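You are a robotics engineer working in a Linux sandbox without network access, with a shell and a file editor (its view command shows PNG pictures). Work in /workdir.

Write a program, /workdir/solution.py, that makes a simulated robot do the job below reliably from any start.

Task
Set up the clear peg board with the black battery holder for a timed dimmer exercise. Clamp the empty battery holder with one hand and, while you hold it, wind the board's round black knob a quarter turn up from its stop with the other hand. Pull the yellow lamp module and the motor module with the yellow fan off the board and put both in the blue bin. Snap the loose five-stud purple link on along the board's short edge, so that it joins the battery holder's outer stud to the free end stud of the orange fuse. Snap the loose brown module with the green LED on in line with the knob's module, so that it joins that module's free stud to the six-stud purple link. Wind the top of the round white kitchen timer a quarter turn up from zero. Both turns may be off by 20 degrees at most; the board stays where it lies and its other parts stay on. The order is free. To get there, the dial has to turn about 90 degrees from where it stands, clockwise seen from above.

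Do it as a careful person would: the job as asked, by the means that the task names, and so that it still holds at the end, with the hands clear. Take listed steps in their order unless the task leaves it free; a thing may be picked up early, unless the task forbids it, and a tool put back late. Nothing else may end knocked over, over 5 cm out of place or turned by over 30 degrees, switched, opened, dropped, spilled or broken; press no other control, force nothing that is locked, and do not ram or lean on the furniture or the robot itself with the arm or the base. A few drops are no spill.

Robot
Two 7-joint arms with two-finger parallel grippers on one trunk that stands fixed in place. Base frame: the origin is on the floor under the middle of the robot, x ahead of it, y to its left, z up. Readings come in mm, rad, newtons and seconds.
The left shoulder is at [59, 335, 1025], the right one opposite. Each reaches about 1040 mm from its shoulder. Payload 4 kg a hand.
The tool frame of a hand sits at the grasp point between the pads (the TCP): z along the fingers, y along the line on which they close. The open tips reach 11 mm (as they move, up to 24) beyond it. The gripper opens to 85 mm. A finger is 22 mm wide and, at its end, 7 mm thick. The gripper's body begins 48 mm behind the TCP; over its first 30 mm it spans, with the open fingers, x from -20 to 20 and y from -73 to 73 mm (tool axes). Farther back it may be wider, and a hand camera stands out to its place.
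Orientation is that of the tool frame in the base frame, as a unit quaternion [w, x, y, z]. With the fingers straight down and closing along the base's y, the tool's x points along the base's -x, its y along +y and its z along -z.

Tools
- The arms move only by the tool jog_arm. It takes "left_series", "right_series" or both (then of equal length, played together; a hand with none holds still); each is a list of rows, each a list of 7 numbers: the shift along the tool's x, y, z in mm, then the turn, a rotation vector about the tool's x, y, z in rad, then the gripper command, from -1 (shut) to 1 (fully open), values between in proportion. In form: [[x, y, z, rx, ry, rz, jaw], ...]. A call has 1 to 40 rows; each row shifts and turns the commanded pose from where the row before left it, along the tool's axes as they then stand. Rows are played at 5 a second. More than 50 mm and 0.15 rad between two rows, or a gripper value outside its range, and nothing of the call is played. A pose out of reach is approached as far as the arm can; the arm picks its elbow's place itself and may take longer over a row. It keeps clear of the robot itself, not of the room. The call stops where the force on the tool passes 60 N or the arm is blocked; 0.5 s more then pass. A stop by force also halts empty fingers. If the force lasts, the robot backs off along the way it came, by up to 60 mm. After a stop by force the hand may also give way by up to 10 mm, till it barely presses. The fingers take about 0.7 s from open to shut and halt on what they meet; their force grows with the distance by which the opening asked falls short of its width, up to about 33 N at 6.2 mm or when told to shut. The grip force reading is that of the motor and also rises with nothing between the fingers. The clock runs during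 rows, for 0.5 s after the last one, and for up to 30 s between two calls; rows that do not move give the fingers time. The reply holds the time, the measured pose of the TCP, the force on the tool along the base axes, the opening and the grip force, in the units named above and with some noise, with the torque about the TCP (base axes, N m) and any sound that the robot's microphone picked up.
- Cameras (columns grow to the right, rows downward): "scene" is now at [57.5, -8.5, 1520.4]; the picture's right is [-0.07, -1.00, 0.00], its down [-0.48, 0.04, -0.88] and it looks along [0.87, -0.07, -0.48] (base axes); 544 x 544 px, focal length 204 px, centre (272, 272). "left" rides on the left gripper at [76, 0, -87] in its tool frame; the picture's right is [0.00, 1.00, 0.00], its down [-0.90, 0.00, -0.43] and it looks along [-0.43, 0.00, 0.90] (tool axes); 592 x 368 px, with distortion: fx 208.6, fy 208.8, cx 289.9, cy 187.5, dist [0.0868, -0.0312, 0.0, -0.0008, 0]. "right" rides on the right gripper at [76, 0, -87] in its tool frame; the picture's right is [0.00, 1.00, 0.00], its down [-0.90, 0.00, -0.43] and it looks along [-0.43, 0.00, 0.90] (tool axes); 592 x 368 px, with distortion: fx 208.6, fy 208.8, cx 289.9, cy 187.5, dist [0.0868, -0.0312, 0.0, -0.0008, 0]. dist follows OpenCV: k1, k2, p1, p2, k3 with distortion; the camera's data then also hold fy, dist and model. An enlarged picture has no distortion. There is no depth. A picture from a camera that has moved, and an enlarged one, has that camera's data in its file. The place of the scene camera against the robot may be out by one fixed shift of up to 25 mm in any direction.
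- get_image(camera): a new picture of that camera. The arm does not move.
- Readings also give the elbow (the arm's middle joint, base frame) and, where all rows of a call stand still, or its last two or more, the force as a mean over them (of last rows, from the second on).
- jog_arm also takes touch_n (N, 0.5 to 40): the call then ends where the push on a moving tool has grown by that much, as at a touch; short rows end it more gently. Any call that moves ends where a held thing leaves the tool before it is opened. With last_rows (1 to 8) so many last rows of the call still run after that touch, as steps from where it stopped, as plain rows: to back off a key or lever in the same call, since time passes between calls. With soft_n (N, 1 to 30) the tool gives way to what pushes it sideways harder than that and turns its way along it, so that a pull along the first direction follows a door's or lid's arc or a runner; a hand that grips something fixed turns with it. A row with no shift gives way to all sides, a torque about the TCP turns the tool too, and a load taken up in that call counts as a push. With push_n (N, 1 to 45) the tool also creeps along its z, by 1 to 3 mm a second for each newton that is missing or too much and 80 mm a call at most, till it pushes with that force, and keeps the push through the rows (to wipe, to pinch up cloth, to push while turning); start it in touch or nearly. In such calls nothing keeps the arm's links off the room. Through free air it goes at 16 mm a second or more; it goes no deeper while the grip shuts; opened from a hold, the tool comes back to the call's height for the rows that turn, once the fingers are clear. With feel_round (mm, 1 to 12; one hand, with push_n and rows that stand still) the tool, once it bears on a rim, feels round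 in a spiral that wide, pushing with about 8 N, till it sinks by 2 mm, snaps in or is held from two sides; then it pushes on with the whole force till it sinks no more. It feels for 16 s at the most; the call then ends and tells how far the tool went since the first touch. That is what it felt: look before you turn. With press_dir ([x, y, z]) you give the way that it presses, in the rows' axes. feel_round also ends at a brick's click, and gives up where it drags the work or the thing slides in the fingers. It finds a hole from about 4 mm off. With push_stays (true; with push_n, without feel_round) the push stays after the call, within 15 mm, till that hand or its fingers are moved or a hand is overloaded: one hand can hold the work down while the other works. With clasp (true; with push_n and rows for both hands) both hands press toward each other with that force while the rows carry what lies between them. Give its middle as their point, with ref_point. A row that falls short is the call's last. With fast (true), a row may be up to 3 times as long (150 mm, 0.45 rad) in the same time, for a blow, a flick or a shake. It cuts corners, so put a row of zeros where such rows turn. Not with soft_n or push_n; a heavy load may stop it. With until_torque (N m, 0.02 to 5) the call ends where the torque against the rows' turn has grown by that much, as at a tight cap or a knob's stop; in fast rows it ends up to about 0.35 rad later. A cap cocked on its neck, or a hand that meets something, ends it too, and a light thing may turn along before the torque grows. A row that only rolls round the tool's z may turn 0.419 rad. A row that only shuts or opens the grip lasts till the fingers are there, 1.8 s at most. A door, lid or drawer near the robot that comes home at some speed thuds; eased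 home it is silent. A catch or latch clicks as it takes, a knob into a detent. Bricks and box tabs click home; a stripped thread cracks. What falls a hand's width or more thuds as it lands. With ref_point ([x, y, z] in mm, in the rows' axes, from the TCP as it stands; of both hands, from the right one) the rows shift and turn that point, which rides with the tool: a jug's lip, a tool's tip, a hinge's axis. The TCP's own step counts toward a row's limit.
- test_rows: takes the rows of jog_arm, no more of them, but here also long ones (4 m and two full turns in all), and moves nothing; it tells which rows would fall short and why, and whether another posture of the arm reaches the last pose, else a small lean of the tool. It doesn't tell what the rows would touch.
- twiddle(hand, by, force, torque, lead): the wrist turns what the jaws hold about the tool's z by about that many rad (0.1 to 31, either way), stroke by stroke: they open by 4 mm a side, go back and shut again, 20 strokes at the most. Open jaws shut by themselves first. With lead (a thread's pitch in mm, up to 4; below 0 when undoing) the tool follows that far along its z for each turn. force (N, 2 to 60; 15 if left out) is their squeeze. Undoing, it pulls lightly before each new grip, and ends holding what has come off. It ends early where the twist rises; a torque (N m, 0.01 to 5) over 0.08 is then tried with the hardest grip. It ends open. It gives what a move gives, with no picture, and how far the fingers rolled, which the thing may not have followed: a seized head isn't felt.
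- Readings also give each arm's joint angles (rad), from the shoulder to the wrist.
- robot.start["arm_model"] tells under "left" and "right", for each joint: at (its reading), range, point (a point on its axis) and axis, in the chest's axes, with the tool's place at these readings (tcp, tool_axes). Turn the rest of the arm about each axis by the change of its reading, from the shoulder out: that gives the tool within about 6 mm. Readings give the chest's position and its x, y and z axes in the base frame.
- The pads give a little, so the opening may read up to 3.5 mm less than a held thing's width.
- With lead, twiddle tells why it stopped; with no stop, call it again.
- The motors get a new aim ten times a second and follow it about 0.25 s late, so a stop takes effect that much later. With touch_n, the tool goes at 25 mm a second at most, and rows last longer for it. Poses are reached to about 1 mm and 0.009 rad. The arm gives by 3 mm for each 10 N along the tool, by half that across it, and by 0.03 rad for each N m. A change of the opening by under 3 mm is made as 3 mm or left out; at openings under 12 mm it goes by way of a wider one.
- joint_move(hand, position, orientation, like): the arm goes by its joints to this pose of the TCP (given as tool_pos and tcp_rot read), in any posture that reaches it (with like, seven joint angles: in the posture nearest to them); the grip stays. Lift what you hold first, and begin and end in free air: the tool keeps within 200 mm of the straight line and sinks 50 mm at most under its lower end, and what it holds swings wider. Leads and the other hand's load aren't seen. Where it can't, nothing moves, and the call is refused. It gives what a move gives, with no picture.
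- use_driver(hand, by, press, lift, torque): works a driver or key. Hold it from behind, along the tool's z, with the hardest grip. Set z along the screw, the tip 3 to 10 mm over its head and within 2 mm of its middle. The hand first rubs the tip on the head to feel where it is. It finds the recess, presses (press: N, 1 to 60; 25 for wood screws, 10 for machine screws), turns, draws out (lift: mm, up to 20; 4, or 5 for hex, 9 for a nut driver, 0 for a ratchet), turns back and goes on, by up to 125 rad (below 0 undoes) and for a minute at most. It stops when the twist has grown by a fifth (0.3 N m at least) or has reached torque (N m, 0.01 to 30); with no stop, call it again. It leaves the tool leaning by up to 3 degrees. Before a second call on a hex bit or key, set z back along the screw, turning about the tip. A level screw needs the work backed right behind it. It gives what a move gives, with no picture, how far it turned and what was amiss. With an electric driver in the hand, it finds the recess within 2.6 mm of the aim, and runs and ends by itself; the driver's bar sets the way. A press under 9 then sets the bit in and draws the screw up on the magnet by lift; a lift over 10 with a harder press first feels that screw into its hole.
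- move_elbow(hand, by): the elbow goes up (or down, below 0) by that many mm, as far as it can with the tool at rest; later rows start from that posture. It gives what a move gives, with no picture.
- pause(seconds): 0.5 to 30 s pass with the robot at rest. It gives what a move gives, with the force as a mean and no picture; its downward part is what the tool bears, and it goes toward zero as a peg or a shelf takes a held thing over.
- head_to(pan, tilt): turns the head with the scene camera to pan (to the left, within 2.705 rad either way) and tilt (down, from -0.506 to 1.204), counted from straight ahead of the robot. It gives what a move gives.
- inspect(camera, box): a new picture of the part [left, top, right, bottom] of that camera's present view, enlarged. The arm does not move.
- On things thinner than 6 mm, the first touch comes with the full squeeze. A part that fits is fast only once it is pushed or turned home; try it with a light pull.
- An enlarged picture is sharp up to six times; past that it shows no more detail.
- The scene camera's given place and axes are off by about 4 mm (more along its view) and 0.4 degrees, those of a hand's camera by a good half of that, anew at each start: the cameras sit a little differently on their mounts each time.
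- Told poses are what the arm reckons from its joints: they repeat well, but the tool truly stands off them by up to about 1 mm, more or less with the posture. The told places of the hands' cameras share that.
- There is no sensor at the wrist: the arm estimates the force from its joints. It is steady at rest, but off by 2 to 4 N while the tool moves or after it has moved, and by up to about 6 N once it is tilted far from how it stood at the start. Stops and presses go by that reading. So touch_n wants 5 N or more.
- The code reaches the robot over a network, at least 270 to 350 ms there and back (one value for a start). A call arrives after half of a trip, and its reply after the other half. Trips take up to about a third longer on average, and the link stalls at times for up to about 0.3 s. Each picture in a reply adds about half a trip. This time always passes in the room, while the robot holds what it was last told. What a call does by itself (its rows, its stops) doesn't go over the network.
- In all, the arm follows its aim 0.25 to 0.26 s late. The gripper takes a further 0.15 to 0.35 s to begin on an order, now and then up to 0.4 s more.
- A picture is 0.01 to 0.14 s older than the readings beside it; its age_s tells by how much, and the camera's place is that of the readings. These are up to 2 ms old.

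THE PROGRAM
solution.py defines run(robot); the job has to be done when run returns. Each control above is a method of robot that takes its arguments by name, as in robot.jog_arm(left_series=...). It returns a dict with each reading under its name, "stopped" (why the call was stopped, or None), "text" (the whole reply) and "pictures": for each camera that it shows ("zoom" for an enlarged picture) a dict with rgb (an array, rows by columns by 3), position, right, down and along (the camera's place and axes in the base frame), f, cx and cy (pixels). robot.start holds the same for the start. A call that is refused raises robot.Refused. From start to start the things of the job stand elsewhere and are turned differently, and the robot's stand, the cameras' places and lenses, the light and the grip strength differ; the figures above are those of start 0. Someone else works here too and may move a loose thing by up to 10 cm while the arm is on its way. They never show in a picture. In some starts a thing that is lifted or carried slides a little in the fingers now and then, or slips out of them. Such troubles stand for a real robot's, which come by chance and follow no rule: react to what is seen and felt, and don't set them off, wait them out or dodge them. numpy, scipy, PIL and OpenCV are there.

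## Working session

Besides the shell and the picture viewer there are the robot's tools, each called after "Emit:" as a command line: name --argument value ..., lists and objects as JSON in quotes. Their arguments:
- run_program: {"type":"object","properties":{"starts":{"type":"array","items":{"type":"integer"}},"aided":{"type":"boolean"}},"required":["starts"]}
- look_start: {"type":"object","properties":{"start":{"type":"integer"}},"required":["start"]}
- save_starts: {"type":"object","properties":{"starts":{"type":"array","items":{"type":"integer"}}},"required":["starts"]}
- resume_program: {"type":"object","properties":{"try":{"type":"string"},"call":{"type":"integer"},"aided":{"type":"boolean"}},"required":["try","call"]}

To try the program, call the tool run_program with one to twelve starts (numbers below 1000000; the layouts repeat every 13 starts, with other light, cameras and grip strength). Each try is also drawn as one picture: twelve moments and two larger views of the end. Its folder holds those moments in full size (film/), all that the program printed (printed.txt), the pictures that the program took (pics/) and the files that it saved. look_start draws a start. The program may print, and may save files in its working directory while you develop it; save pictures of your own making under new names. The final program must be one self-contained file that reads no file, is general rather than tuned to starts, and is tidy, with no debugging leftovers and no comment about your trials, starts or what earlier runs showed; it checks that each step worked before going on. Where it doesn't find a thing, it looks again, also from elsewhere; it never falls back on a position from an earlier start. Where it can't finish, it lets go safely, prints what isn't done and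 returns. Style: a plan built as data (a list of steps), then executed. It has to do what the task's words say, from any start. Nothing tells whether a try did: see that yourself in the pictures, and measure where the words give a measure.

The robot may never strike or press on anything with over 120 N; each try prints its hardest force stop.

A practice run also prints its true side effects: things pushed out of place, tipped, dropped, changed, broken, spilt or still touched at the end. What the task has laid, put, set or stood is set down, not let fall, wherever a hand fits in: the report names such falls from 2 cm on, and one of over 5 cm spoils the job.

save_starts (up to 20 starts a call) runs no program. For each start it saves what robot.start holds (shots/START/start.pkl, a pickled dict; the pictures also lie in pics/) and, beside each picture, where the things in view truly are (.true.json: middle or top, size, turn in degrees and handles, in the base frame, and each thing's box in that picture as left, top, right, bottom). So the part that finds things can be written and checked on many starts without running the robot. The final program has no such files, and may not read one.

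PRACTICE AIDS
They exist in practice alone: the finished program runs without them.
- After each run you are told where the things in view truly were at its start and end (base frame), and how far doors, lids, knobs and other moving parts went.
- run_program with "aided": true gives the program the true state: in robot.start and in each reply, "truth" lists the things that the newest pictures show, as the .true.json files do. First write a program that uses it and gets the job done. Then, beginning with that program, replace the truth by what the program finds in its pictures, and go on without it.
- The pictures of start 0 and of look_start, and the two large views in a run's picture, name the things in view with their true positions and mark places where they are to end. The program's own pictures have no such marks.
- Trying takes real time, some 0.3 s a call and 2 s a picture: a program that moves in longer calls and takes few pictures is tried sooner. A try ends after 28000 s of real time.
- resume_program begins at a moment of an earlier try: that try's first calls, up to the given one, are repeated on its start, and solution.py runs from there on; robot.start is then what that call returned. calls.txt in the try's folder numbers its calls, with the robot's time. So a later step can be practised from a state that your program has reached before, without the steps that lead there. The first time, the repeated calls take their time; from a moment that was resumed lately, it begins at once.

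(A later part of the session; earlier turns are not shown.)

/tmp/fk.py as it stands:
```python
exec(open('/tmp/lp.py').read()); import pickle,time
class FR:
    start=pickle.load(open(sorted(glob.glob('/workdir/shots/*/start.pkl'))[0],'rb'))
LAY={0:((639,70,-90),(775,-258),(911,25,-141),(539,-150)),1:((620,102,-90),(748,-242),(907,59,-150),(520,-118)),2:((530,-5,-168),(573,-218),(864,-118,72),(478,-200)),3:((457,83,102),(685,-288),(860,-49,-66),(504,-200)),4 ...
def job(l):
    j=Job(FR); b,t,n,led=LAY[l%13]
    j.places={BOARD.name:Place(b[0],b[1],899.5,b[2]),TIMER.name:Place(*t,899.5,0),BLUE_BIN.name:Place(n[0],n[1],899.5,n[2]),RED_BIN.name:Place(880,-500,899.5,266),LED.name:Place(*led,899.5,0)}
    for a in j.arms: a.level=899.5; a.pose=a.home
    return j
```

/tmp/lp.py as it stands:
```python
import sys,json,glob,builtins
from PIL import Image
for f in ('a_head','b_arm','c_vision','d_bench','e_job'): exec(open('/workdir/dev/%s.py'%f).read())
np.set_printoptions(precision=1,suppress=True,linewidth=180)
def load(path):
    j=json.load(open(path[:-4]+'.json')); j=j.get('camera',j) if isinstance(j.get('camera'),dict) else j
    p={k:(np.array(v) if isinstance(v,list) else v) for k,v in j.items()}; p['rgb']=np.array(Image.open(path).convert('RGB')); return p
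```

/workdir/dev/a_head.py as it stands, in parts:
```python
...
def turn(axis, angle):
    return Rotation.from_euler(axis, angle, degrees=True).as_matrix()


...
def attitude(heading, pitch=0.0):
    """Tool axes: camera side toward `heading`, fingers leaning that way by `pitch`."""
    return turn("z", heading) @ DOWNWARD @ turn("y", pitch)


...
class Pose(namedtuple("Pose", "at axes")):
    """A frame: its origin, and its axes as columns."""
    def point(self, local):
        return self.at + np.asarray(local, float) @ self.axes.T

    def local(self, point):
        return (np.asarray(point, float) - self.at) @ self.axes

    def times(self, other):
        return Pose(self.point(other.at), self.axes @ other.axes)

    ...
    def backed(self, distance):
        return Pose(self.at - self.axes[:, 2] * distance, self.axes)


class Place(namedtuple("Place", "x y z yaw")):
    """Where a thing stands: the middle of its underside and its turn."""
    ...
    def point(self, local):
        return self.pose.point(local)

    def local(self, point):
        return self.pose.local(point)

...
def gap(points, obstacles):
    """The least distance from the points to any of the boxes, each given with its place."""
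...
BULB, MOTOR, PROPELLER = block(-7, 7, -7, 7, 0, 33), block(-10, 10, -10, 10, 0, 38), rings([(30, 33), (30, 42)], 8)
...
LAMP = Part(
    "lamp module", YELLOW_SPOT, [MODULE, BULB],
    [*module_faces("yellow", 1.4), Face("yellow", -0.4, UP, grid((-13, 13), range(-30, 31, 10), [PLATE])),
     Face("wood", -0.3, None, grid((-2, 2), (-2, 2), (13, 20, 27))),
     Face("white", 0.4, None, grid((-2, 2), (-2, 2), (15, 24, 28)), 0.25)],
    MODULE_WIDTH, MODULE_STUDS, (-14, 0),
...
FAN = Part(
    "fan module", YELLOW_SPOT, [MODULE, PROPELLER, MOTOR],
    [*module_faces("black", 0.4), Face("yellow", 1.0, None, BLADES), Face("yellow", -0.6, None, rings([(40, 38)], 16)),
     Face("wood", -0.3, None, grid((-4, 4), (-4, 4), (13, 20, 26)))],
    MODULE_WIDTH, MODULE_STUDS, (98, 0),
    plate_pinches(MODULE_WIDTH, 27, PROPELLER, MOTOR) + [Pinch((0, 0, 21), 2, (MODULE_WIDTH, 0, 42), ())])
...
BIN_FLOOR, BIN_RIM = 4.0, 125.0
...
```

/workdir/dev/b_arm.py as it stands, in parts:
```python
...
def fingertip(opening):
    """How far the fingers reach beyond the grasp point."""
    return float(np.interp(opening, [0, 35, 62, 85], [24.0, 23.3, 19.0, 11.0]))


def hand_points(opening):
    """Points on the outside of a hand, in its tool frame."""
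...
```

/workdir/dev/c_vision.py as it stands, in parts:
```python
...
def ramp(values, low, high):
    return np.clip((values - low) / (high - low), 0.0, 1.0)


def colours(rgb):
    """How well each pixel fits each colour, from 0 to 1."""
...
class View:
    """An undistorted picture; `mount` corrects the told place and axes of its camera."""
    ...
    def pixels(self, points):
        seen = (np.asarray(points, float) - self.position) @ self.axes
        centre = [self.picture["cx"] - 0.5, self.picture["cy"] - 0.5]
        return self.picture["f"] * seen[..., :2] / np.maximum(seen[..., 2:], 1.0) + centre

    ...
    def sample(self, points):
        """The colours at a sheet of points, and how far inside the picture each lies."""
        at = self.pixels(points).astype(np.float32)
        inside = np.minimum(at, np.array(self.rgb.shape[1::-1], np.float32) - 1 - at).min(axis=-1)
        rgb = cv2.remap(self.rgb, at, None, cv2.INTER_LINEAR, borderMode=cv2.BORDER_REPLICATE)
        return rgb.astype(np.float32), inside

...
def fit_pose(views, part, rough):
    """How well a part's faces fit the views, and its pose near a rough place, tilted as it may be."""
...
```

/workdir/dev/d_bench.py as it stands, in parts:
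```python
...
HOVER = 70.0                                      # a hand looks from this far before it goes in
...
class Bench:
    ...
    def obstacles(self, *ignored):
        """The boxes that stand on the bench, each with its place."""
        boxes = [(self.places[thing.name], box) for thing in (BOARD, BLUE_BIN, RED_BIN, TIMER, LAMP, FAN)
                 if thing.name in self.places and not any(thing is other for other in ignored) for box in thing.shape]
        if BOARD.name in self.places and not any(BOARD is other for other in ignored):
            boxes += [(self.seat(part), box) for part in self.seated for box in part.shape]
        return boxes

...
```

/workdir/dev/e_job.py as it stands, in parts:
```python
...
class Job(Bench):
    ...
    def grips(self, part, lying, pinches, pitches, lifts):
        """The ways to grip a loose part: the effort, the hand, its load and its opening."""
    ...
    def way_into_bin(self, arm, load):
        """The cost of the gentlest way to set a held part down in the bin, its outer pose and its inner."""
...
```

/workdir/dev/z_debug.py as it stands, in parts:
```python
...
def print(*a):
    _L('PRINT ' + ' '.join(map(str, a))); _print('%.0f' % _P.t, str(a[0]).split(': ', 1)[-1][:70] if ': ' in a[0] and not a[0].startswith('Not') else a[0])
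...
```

```bash
cd /workdir/runs; for d in $(ls -d 0*_start*); do if [ -f $d/log.txt ] && ! grep -q INJECT $d/log.txt; then g=$(grep -c "slipped\|left the tool" $d/log.txt); if [ $g -gt 0 ]; then echo "== $d"; grep -B1 "slipped\|left the tool" $d/log.txt | grep -v "^--" | cut -c1-200; fi; fi; done | tail -90
```

```text
== 049_start33
447 959.1   jog l n=2  p=[431.  118.1 946.5] F=[ 1.3 -0.9  0. ] w=18.5 g=21 q7=-1.89  
448 961.3   jog l n=13  p=[431.4 118.  946.1] F=[ 0.6 -0.6  0.3] w=17.6 g=3 q7=-1.19 7 (left hand): the held thing left the tool; the commanded p 
== 052_start237
 80 232.0 WAY_INTO_BIN ('left', 15.2, array([821.8, -95.4, 983.5]))
 81 236.1   jog l n=19  p=[ 629.2   67.2 1097.2] F=[-2.1  0.5  0.5] w=0.0 g=23 q7=-0.19 11 (left hand): the held thing left the tool; the commanded  ['heard: thud']
 81 236.1 PRINT put the fan module in the blue bin: the fan module slipped out of the fingers
== 059_start2004
 75 186.9 WAY_INTO_BIN ('right', 14.3, array([ 941.6, -116.7,  988.1]))
 76 190.4   jog r n=27  p=[ 450.1  -97.6 1049.6] F=[2.  0.  1.1] w=0.0 g=30 q7=-1.23 sw=0.02 3 (right hand): the held thing left the tool; the commanded  
 76 190.4 PRINT put the fan module in the blue bin: the fan module slipped out of the fingers
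== 059_start2007
 73 179.5   jog l n=2  p=[526.5 229.8 938.7] F=[ 1.6  0.6 -0.1] w=22.3 g=36 q7=-0.08 sw=0.19  
 74 181.1   jog l n=6  p=[526.2 230.  954.8] F=[ 1.7  1.6 -1.5] w=0.0 g=27 q7=-0.08 sw=0.19 5 (left hand): the held thing left the tool; the commanded p ['heard: pop']
 76 184.5   jog l n=4  p=[547.6 224.5 984.4] F=[ 3.   1.  -1.7] w=31.9 g=0 q7=-0.07 sw=0.20  
 76 184.5 PRINT put the fan module in the blue bin: the fan module slipped out of the fingers
== 059_start3571
152 367.5   jog r n=3  p=[ 506.4 -107.5  975.2] F=[ 1.6  0.9 -0.9] w=22.4 g=30 q7=0.80 sw=0.32  
153 369.2   jog r n=16  p=[510.8 -60.8 981.8] F=[ 1.  -0.7 -1.1] w=0.0 g=24 q7=0.41 sw=0.30 5 (right hand): the held thing left the tool; the commanded  
153 369.2 PRINT snap on the LED module: the LED module slipped out of the fingers
== 064_start3009
229 532.3   jog r n=6  p=[ 544.2 -206.6  949.5] F=[-0.5 -0.5 -1.4] w=22.4 g=36 q7=0.06 sw=0.26  
230 533.8   jog r n=3  p=[ 544.1 -205.8  975.8] F=[-0.6 -0.5 -0.8] w=0.0 g=29 q7=0.07 sw=0.26 3 (right hand): the held thing left the tool; the commanded  
230 533.8 PRINT snap on the LED module: the LED module slipped out of the fingers
== 064_start3010
 58 126.0 WAY_INTO_BIN ('right', 0.0, array([ 817.9, -130.5,  931.1]))
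 59 128.7   jog r n=5  p=[573.2  -5.9 986.3] F=[0.6 1.9 0.4] w=0.0 g=31 q7=0.99 sw=0.38 5 (right hand): the held thing left the tool; the commanded  
 59 128.7 PRINT put the lamp module in the blue bin: the lamp module slipped out of the fingers
== 064_start3011
 64 148.0 MEASURE r blue bin ok [911.    2.  899.8 292.5] truth None
 65 150.3   jog r n=24 {'touch_n': 8.0} p=[ 826.6  -38.5 1093.3] F=[-1.3  1.5 -2. ] w=0.0 g=28 q7=-0.61 sw=0.31 5 (right hand): the held thing left the tool; the commanded  ['heard: thud']
 67 153.6   jog r n=3  p=[ 826.1  -39.9 1117.5] F=[-0.9  3.  -2.2] w=30.7 g=0 q7=-0.56 sw=0.33  
 67 153.6 PRINT put the lamp module in the blue bin: the lamp module slipped out of the fingers
== 066_start3002
 86 213.1   jog l n=2  p=[515.5 -79.5 939. ] F=[0.8 2.4 1.6] w=22.4 g=32 q7=1.36 sw=0.29  
 87 215.0   jog l n=6  p=[515.7 -79.6 962.8] F=[-0.9  0.1  0.2] w=0.0 g=25 q7=1.43 sw=0.29 6 (left hand): the held thing left the tool; the commanded p ['heard: pop']
 89 218.4   jog l n=3  p=[484.9 -79.7 977.8] F=[ 1.   0.1 -1. ] w=32.0 g=0 q7=1.40 sw=0.29  
 89 218.4 PRINT put the fan module in the blue bin: the fan module slipped out of the fingers
== 066_start3010
 56 131.0   jog r n=2  p=[472.8  71.5 939.7] F=[0.9 1.3 0.8] w=22.4 g=38 q7=0.73 sw=0.38  
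 57 133.0   jog r n=6  p=[472.9  71.9 963.7] F=[ 1.1  2.  -1.1] w=0.0 g=32 q7=0.73 sw=0.38 6 (right hand): the held thing left the tool; the commanded  ['heard: pop']
 59 136.1   jog r n=3  p=[471.8  54.8 985.2] F=[ 1.7  1.5 -0.5] w=32.0 g=0 q7=0.76 sw=0.37  
 59 136.1 PRINT put the lamp module in the blue bin: the lamp module slipped out of the fingers
104 262.7   jog r n=6  p=[358.5  21.5 962.3] F=[ 1.   0.9 -1. ] w=22.4 g=38 q7=-2.15 sw=0.19  ['heard: pop']
105 264.4   jog r n=3  p=[357.1  -0.2 984.2] F=[ 1.7  1.3 -0.1] w=0.0 g=31 q7=-2.11 sw=0.18 3 (right hand): the held thing left the tool; the commanded  
105 264.4 PRINT put the fan module in the blue bin: the fan module slipped out of the fingers
== 066_start3013
 59 138.0   jog l n=4  p=[621.2 139.2 985.6] F=[-0.1 -1.9 -1. ] w=22.4 g=28 q7=1.65 sw=0.40  
 60 140.8   jog l n=26  p=[ 673.   137.6 1054.2] F=[-2.5 -0.2  0. ] w=0.0 g=24 q7=1.10 sw=0.30 8 (left hand): the held thing left the tool; the commanded p 
 60 140.8 PRINT put the lamp module in the blue bin: the lamp module slipped out of the fingers
756 1771.3 WAY_INTO_BIN ('left', 10.6, array([789.7, 195.2, 970.5]))
757 1774.8   jog l n=7  p=[527.5 164.8 983.6] F=[ 1.3 -1.8 -0.4] w=0.0 g=21 q7=1.11 sw=0.16 6 (left hand): the held thing left the tool; the commanded p 
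757 1774.8 PRINT put the fan module in the blue bin: the fan module slipped out of the fingers
1364 3030.7   jog r n=3  p=[470.9 -57.2 975. ] F=[ 1.2 -1.2 -2.4] w=22.4 g=29 q7=0.75 sw=0.34  
1365 3033.2   jog r n=9  p=[ 463.7  150.1 1005.7] F=[ 1.2 -1.5 -1.1] w=0.0 g=23 q7=0.20 sw=0.38 8 (right hand): the held thing left the tool; the commanded  
1365 3033.2 PRINT snap on the LED module: the LED module slipped out of the fingers
```

```bash
cd /tmp && cat > q50.py <<'EOF'
exec(open('/tmp/fk.py').read())
def show(run,i,part,out='/tmp/a.png',verbose=True):
    F=pickle.load(open('/workdir/runs/%s/fits.pkl'%run,'rb'))
    s=F[i]; V=[View(dict(p,rgb=p['rgb'].astype(np.float32)),m) for p,m in s['views']]
    sc,P=fit_pose(V,part,Place(*s['rough'])); print(sc,P.at,P.axes[:,2],P.point([0,0,16]),s['truth'] and s['truth']['centre'])
    for f in part.faces if verbose else []:
        pts=P.point(f.points.reshape(-1,3)); row=[]
        for v in V:
            rgb,_=v.sample(pts[None]); c=colours(rgb)[f.colour].mean(); ray=v.position-P.at; ray/=np.linalg.norm(ray)
            fa=1 if f.normal is None else float(ramp(P.axes@f.normal@ray,0,0.4))
            row.append('%.2f x%.1f %s'%(c,fa,np.median(rgb[0],axis=0).astype(int)) if fa>0 else '-')
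        print(f.colour,f.weight,f.normal,row)
    ims=[]
    for v in V:
        im=np.clip(v.rgb,0,255).astype(np.uint8).copy(); c=v.pixels(P.point([0,0,12])).astype(int); r=int(70*v.picture['f']/np.linalg.norm(v.position-P.at))
        k=400/(2*r); M=np.array([[k,0,200-k*c[0]],[0,k,200-k*c[1]]]); o=cv2.warpAffine(im,M,(400,400))
        for q in v.pixels(P.point(np.vstack(part.shape))): cv2.circle(o,tuple((M@[*q,1]).astype(int).tolist()),2,(255,0,0),-1)
        ims.append(o)
    cv2.imwrite(out,np.hstack(ims)[...,::-1])
if __name__=='__main__' and len(sys.argv)>1: show(sys.argv[1],int(sys.argv[2]),globals()[sys.argv[3]])
EOF
python3 q50.py 068_start2004 5 LAMP
```

```text
0.171107294892539 [ 729.2 -142.2  923.2] [-0.7  0.3 -0.6] [ 717.3 -137.4  913.6] [713.0, -135.0, 909.0]
yellow 1.4 [0. 0. 1.] ['0.26 x0.6 [  0   0 255]', '-', '-', '-']
white 0.3 [0. 0. 1.] ['0.17 x0.6 [ 62  52 177]', '-', '-', '-']
white 0.8 [-0. -0. -1.] ['-', '0.19 x1.0 [  0   0 255]', '0.35 x1.0 [ 70  62 105]', '0.11 x0.0 [  0   0 255]']
white -0.3 [-0. -0. -1.] ['-', '0.07 x1.0 [ 74  63 107]', '0.07 x1.0 [92 81 89]', '0.07 x0.0 [  0   0 255]']
white -0.15 [-0. -0. -1.] ['-', '0.00 x1.0 [95 80 77]', '0.00 x1.0 [122 105  83]', '0.03 x0.0 [ 62  54 172]']
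white 0.4 [1, 0, 0] ['-', '-', '-', '-']
white 0.4 [-1, 0, 0] ['0.29 x1.0 [  0   0 255]', '0.42 x1.0 [117 100  92]', '0.37 x1.0 [117 106  89]', '0.29 x1.0 [  0   0 255]']
yellow -0.4 [0. 0. 1.] ['0.00 x0.6 [  0   0 255]', '-', '-', '-']
wood -0.3 None ['0.07 x1.0 [117 111 151]', '0.09 x1.0 [127 122 115]', '0.08 x1.0 [138 130 117]', '0.11 x1.0 [110 103 151]']
white 0.4 None ['0.66 x1.0 [150 142 147]', '0.95 x1.0 [129 121 110]', '0.98 x1.0 [132 124 113]', '0.87 x1.0 [136 127 113]']
```

View /tmp/a.png

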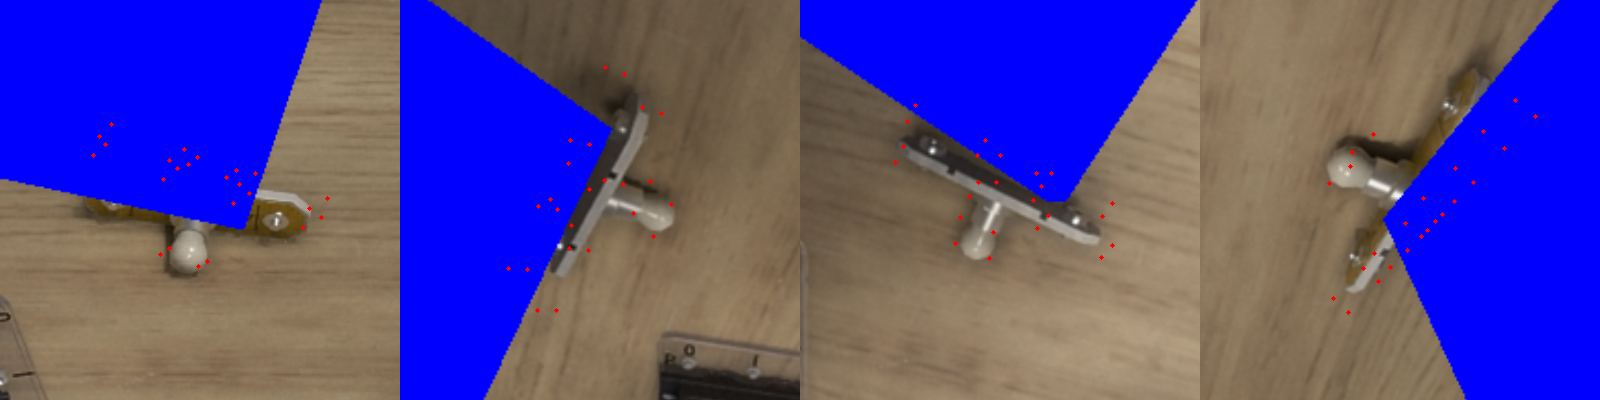

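```bash
cd /tmp && cat > q51.py <<'EOF'
exec(open('/tmp/fk.py').read())
j=job(2005); j.seated=[]
lying=Pose(np.array([379.8,218,899.8]),turn('z',-77))
G=sorted(j.grips(FAN,lying,FAN.pinches,(0,20,-20,38,-38,52),(0,3,6)),key=first)
print(len(G))
for e,a,l,o in G[:8]: print(round(e),a.name,l.taken.at,lying.local(l.taken.point([0,0,23])),l.taken.axes[:,2],o,j.way_into_bin(a,l)[0])
for arm in j.arms:
  for end in (1,-1):
    for lean in (-38,-25,38,25):
        pose=Pose(lying.point([0,27*end,1.5+.16*abs(lean)]),attitude(-77+90*end,lean)).backed(fingertip(22.6))
        way=[pose.backed(d) for d in np.linspace(HOVER,0,5)]
        pts=np.vstack([s.point(hand_points(34.6)) for s in way])
        print(arm.name,end,lean,[b and np.round(b,2).tolist() for b in map(arm.bends,way[::4])],'gaps board %.1f prop %.1f motor %.1f'%(gap(pts,j.obstacles()),gap(pts,[(lying,PROPELLER)]),gap(pts,[(lying,MOTOR)])))
EOF
python3 q51.py
```

```text
1
228 right [334.9 206.9 929.8] [  0.  -27.4  16.7] [ 0.8  0.2 -0.6] 34.599999999999994 10.009103990849383
left 1 -38 [[1.13, 1.86, -0.44], [1.39, 1.63, -0.43]] gaps board 0.0 prop 4.2 motor 11.2
left 1 -25 [[1.38, 1.61, -0.48], [1.58, 1.39, -0.48]] gaps board 0.0 prop 0.0 motor 10.2
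left 1 38 [[2.42, 0.96, -2.05], [2.49, 0.77, -2.29]] gaps board 0.0 prop 0.0 motor 7.3
left 1 25 [[2.23, 0.88, -1.45], [2.32, 0.65, -1.63]] gaps board 0.0 prop 0.0 motor 7.3
left -1 -38 [[2.45, 1.11, 0.93], None] gaps board 0.0 prop 4.2 motor 11.2
left -1 -25 [[2.29, 0.98, 1.51], [2.4, 0.72, 1.35]] gaps board 0.0 prop 0.0 motor 10.2
left -1 38 [[1.36, 1.74, 2.68], [1.59, 1.51, 2.69]] gaps board 0.0 prop 0.0 motor 7.3
left -1 25 [[1.56, 1.52, 2.62], [1.76, 1.3, 2.62]] gaps board 0.0 prop 0.0 motor 7.3
right 1 -38 [None, None] gaps board 0.0 prop 4.2 motor 11.2
right 1 -25 [None, None] gaps board 0.0 prop 0.0 motor 10.2
right 1 38 [[1.48, 1.04, 1.69], [1.48, 0.93, 1.73]] gaps board 0.0 prop 0.0 motor 7.3
right 1 25 [[1.25, 1.13, 1.31], [1.29, 1.0, 1.34]] gaps board 0.0 prop 0.0 motor 7.3
right -1 -38 [[1.56, 1.08, -1.34], [1.57, 0.96, -1.29]] gaps board 0.0 prop 4.2 motor 11.2
right -1 -25 [[1.36, 1.13, -1.71], [1.41, 0.99, -1.67]] gaps board 0.0 prop 0.0 motor 10.2
right -1 38 [None, None] gaps board 0.0 prop 0.0 motor 7.3
right -1 25 [None, None] gaps board 0.0 prop 0.0 motor 7.3
```

```bash
cd /tmp && grep "WAY_INTO" /workdir/runs/068_start2002/log.txt | tail -22 | cut -c1-100; cat > q52.py <<'EOF'
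exec(open('/tmp/fk.py').read())
def sink(j,arm,load):
    c,o,i=j.way_into_bin(arm,load)
    return c,(i.times(load.hold).point([0,0,12])[2]-12-BIN_FLOOR-899.5)
for lay in (0,6):
  j=job(lay); j.seated=[]; j.obstacles=lambda *a: []
  for part,name,axes,z in ((LAMP,'up',np.eye(3),0),(LAMP,'side',turn('y',104),12),(FAN,'up',np.eye(3),0),(FAN,'side',turn('y',76),11)):
    lying=Pose(np.array([520,0,899.5+z]),turn('z',90)@axes)
    G=[g for g in j.grips(part,lying,part.pinches,(0,20,-20,38,-38,52),(0,)) ]
    seen={}
    for e,a,l,o in G:
        tip=lying.local(l.taken.point([0,0,23])); zz=l.hold.axes[2]
        key=(a.name,abs(round(tip[1])),round(tip[2]/4),round(zz[1]*np.sign(tip[1] or 1),1))
        if key not in seen and abs(tip[1])>20: seen[key]=(np.round(sink(j,a,l)).tolist(),round(e))
    print(lay,part.name,name,sorted(seen.items(),key=lambda kv:kv[1][0])[:5])
EOF
timeout 550 python3 q52.py
```

```text
114 264.1 WAY_INTO_BIN ('left', 14.3, array([919.1,  52.8, 986.9]))
139 307.4 WAY_INTO_BIN ('left', 13.9, array([889. ,  73.7, 993.1]))
139 307.4 WAY_INTO_BIN ('left', 15.4, array([861.4,  82.1, 968.4]))
168 378.9 WAY_INTO_BIN ('left', 107.1, array([884.8,  91.7, 957.1]))
168 378.9 WAY_INTO_BIN ('left', 140.3, array([881.8,  84.5, 984.9]))
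168 378.9 WAY_INTO_BIN ('right', 179.2, array([ 852. ,   73.5, 1002. ]))
168 378.9 WAY_INTO_BIN ('right', 175.4, array([ 851.7,   79.4, 1001.4]))
168 378.9 WAY_INTO_BIN ('left', 107.5, array([883.6,  83.9, 987. ]))
168 378.9 WAY_INTO_BIN ('left', 107.7, array([876.9,  91.3, 985.8]))
168 378.9 WAY_INTO_BIN ('right', 172.3, array([ 849.8,   77.4, 1001.3]))
168 378.9 WAY_INTO_BIN ('left', 86.0, array([881.3,  91.7, 976.2]))
168 378.9 WAY_INTO_BIN ('right', 163.9, array([ 850.7,   78.3, 1001.3]))
168 378.9 WAY_INTO_BIN ('left', 140.4, array([877.4,  84.5, 995. ]))
168 378.9 WAY_INTO_BIN ('left', 78.2, array([884.1,  89.7, 979.8]))
168 378.9 WAY_INTO_BIN ('right', 164.8, array([ 856.3,   70.9, 1002.3]))
168 378.9 WAY_INTO_BIN ('left', 128.8, array([871.3,  90.9, 994. ]))
168 378.9 WAY_INTO_BIN ('right', 152.0, array([ 850.6,   77.5, 1001.4]))
168 378.9 WAY_INTO_BIN ('right', 155.8, array([ 850.2,   77.9, 1001.3]))
168 378.9 WAY_INTO_BIN ('left', 87.6, array([879.9,  92.3, 974.4]))
168 378.9 WAY_INTO_BIN ('left', 77.4, array([880.8,  91.9, 975.3]))
168 378.9 WAY_INTO_BIN ('left', inf, array([856.6,  94.3, 972.1]))
173 426.1 WAY_INTO_BIN ('left', 108.7, array([877.8,  90. , 985.9]))
0 lamp module up [(('left', 27, 1, np.float64(-0.3)), ([13.0, 27.0], 81)), (('left', 27, 2, np.float64(-0.6)), ([14.0, 28.0], 101)), (('left', 27, 3, np.float64(-0.8)), ([26.0, 33.0], 126)), (('left', 27, 1, np.float64(0.0)), ([28.0, 38.0], 56)), (('right', 27, 2, np.float64(-0.6)), ([39.0, 42.0], 101))]
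0 lamp module side [(('left', 35, 1, np.float64(-0.8)), ([13.0, 19.0], 131)), (('left', 34, 1, np.float64(-0.3)), ([13.0, 26.0], 75)), (('left', 34, 1, np.float64(-0.6)), ([14.0, 27.0], 100)), (('left', 34, 1, np.float64(0.3)), ([21.0, 26.0], 97)), (('left', 34, 2, np.float64(-0.0)), ([22.0, 32.0], 47))]
0 fan module up [(('left', 27, 2, np.float64(-0.6)), ([14.0, 28.0], 125)), (('left', 27, 3, np.float64(-0.8)), ([23.0, 30.0], 152)), (('right', 27, 2, np.float64(-0.6)), ([60.0, 47.0], 125)), (('right', 27, 3, np.float64(-0.8)), ([155.0, 68.0], 152))]
0 fan module side [(('left', 35, 1, np.float64(-0.8)), ([11.0, 19.0], 164)), (('left', 34, 1, np.float64(-0.6)), ([14.0, 27.0], 135)), (('right', 34, 1, np.float64(-0.6)), ([18.0, 32.0], 135)), (('right', 34, 1, np.float64(-0.5)), ([30.0, 40.0], 137)), (('right', 35, 1, np.float64(-0.8)), ([163.0, 72.0], 163))]
6 lamp module up [(('left', 27, 2, np.float64(-0.6)), ([14.0, 28.0], 101)), (('left', 27, 1, np.float64(-0.3)), ([18.0, 32.0], 81)), (('right', 27, 2, np.float64(-0.6)), ([21.0, 35.0], 101)), (('left', 27, 1, np.float64(0.0)), ([49.0, 44.0], 56)), (('right', 27, 1, np.float64(-0.3)), ([54.0, 45.0], 81))]
6 lamp module side [(('left', 34, 1, np.float64(-0.3)), ([14.0, 28.0], 75)), (('left', 34, 1, np.float64(-0.6)), ([14.0, 28.0], 100)), (('right', 34, 1, np.float64(-0.6)), ([17.0, 32.0], 100)), (('left', 34, 2, np.float64(-0.0)), ([26.0, 37.0], 47)), (('right', 34, 1, np.float64(-0.3)), ([33.0, 40.0], 75))]
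6 fan module up [(('left', 27, 2, np.float64(-0.6)), ([21.0, 36.0], 125)), (('right', 27, 2, np.float64(-0.6)), ([36.0, 41.0], 125)), (('right', 27, 3, np.float64(-0.8)), ([86.0, 51.0], 152)), (('left', 27, 3, np.float64(-0.8)), ([123.0, 61.0], 152))]
6 fan module side [(('left', 34, 1, np.float64(-0.6)), ([14.0, 28.0], 135)), (('right', 34, 1, np.float64(-0.6)), ([17.0, 32.0], 135)), (('right', 34, 1, np.float64(-0.5)), ([20.0, 34.0], 137)), (('right', 35, 1, np.float64(-0.8)), ([106.0, 57.0], 163)), (('left', 35, 1, np.float64(-0.8)), ([166.0, 72.0], 164))]
```

```bash
cd /workdir && cp -r dev dev_bak9 && cat /tmp/ed.py && grep -h "no hand can get at the \(five\|LED\)" runs/06[0-2]*/log.txt runs/05*/log.txt | head; grep -n "WAY_INTO" runs/068_start2008/log.txt | awk '$1+0>0' | sed -n 9,30p | cut -c1-100
```

```text
def sub(path, old, new):
    s=open(path).read(); assert s.count(old)==1, (path, old[:50], s.count(old)); open(path,'w').write(s.replace(old,new))
def between(path, a, b, new):
    s=open(path).read(); i=s.index(a); j=s.index(b,i); open(path,'w').write(s[:i]+new+s[j:])
64: 86 182.8 WAY_INTO_BIN ('left', 111.7, array([880.3,  48.8, 994.1]))
65: 86 182.8 WAY_INTO_BIN ('left', 125.5, array([878.9,  57.1, 996.1]))
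66: 86 182.8 WAY_INTO_BIN ('left', 129.9, array([888.9,  39.4, 996.5]))
67: 86 182.8 WAY_INTO_BIN ('right', 109.6, array([886.5, -72.5, 992.5]))
68: 86 182.8 WAY_INTO_BIN ('left', 109.0, array([879.9,  48.6, 994.1]))
69: 86 182.8 WAY_INTO_BIN ('right', 104.8, array([886.5, -72.6, 992.5]))
70: 86 182.8 WAY_INTO_BIN ('right', 112.3, array([893.2, -68.7, 994.8]))
71: 86 182.8 WAY_INTO_BIN ('right', 111.1, array([891.7, -68.8, 994.3]))
72: 86 182.8 WAY_INTO_BIN ('right', 99.4, array([886.5, -72.6, 992.5]))
73: 86 182.8 WAY_INTO_BIN ('right', 108.0, array([886.5, -72.5, 992.5]))
74: 86 182.8 WAY_INTO_BIN ('right', 101.8, array([886.5, -72.6, 992.5]))
75: 86 182.8 WAY_INTO_BIN ('right', 109.8, array([886.5, -72.5, 992.5]))
76: 86 182.8 WAY_INTO_BIN ('right', 196.3, array([887. , -74.8, 997. ]))
77: 86 182.8 WAY_INTO_BIN ('left', 123.5, array([888.8,  35.9, 997.2]))
78: 86 182.8 WAY_INTO_BIN ('left', 128.2, array([880. ,  39.6, 997.5]))
79: 86 182.8 WAY_INTO_BIN ('left', inf, array([896.5,  46.1, 952.9]))
80: 86 182.8 WAY_INTO_BIN ('right', 195.3, array([ 880.9,  -76.1, 1002.3]))
81: 86 182.8 WAY_INTO_BIN ('right', 69.6, array([ 907.2,  -62.5, 1000. ]))
82: 86 182.8 WAY_INTO_BIN ('right', 41.7, array([900.6, -61.1, 997.9]))
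83: 86 182.8 WAY_INTO_BIN ('left', 76.9, array([901.2,  58.7, 985.5]))
84: 86 182.8 WAY_INTO_BIN ('left', 90.0, array([888.9,  51.6, 989.4]))
85: 86 182.8 WAY_INTO_BIN ('left', 148.3, array([894.1,  60.2, 976.4]))
```

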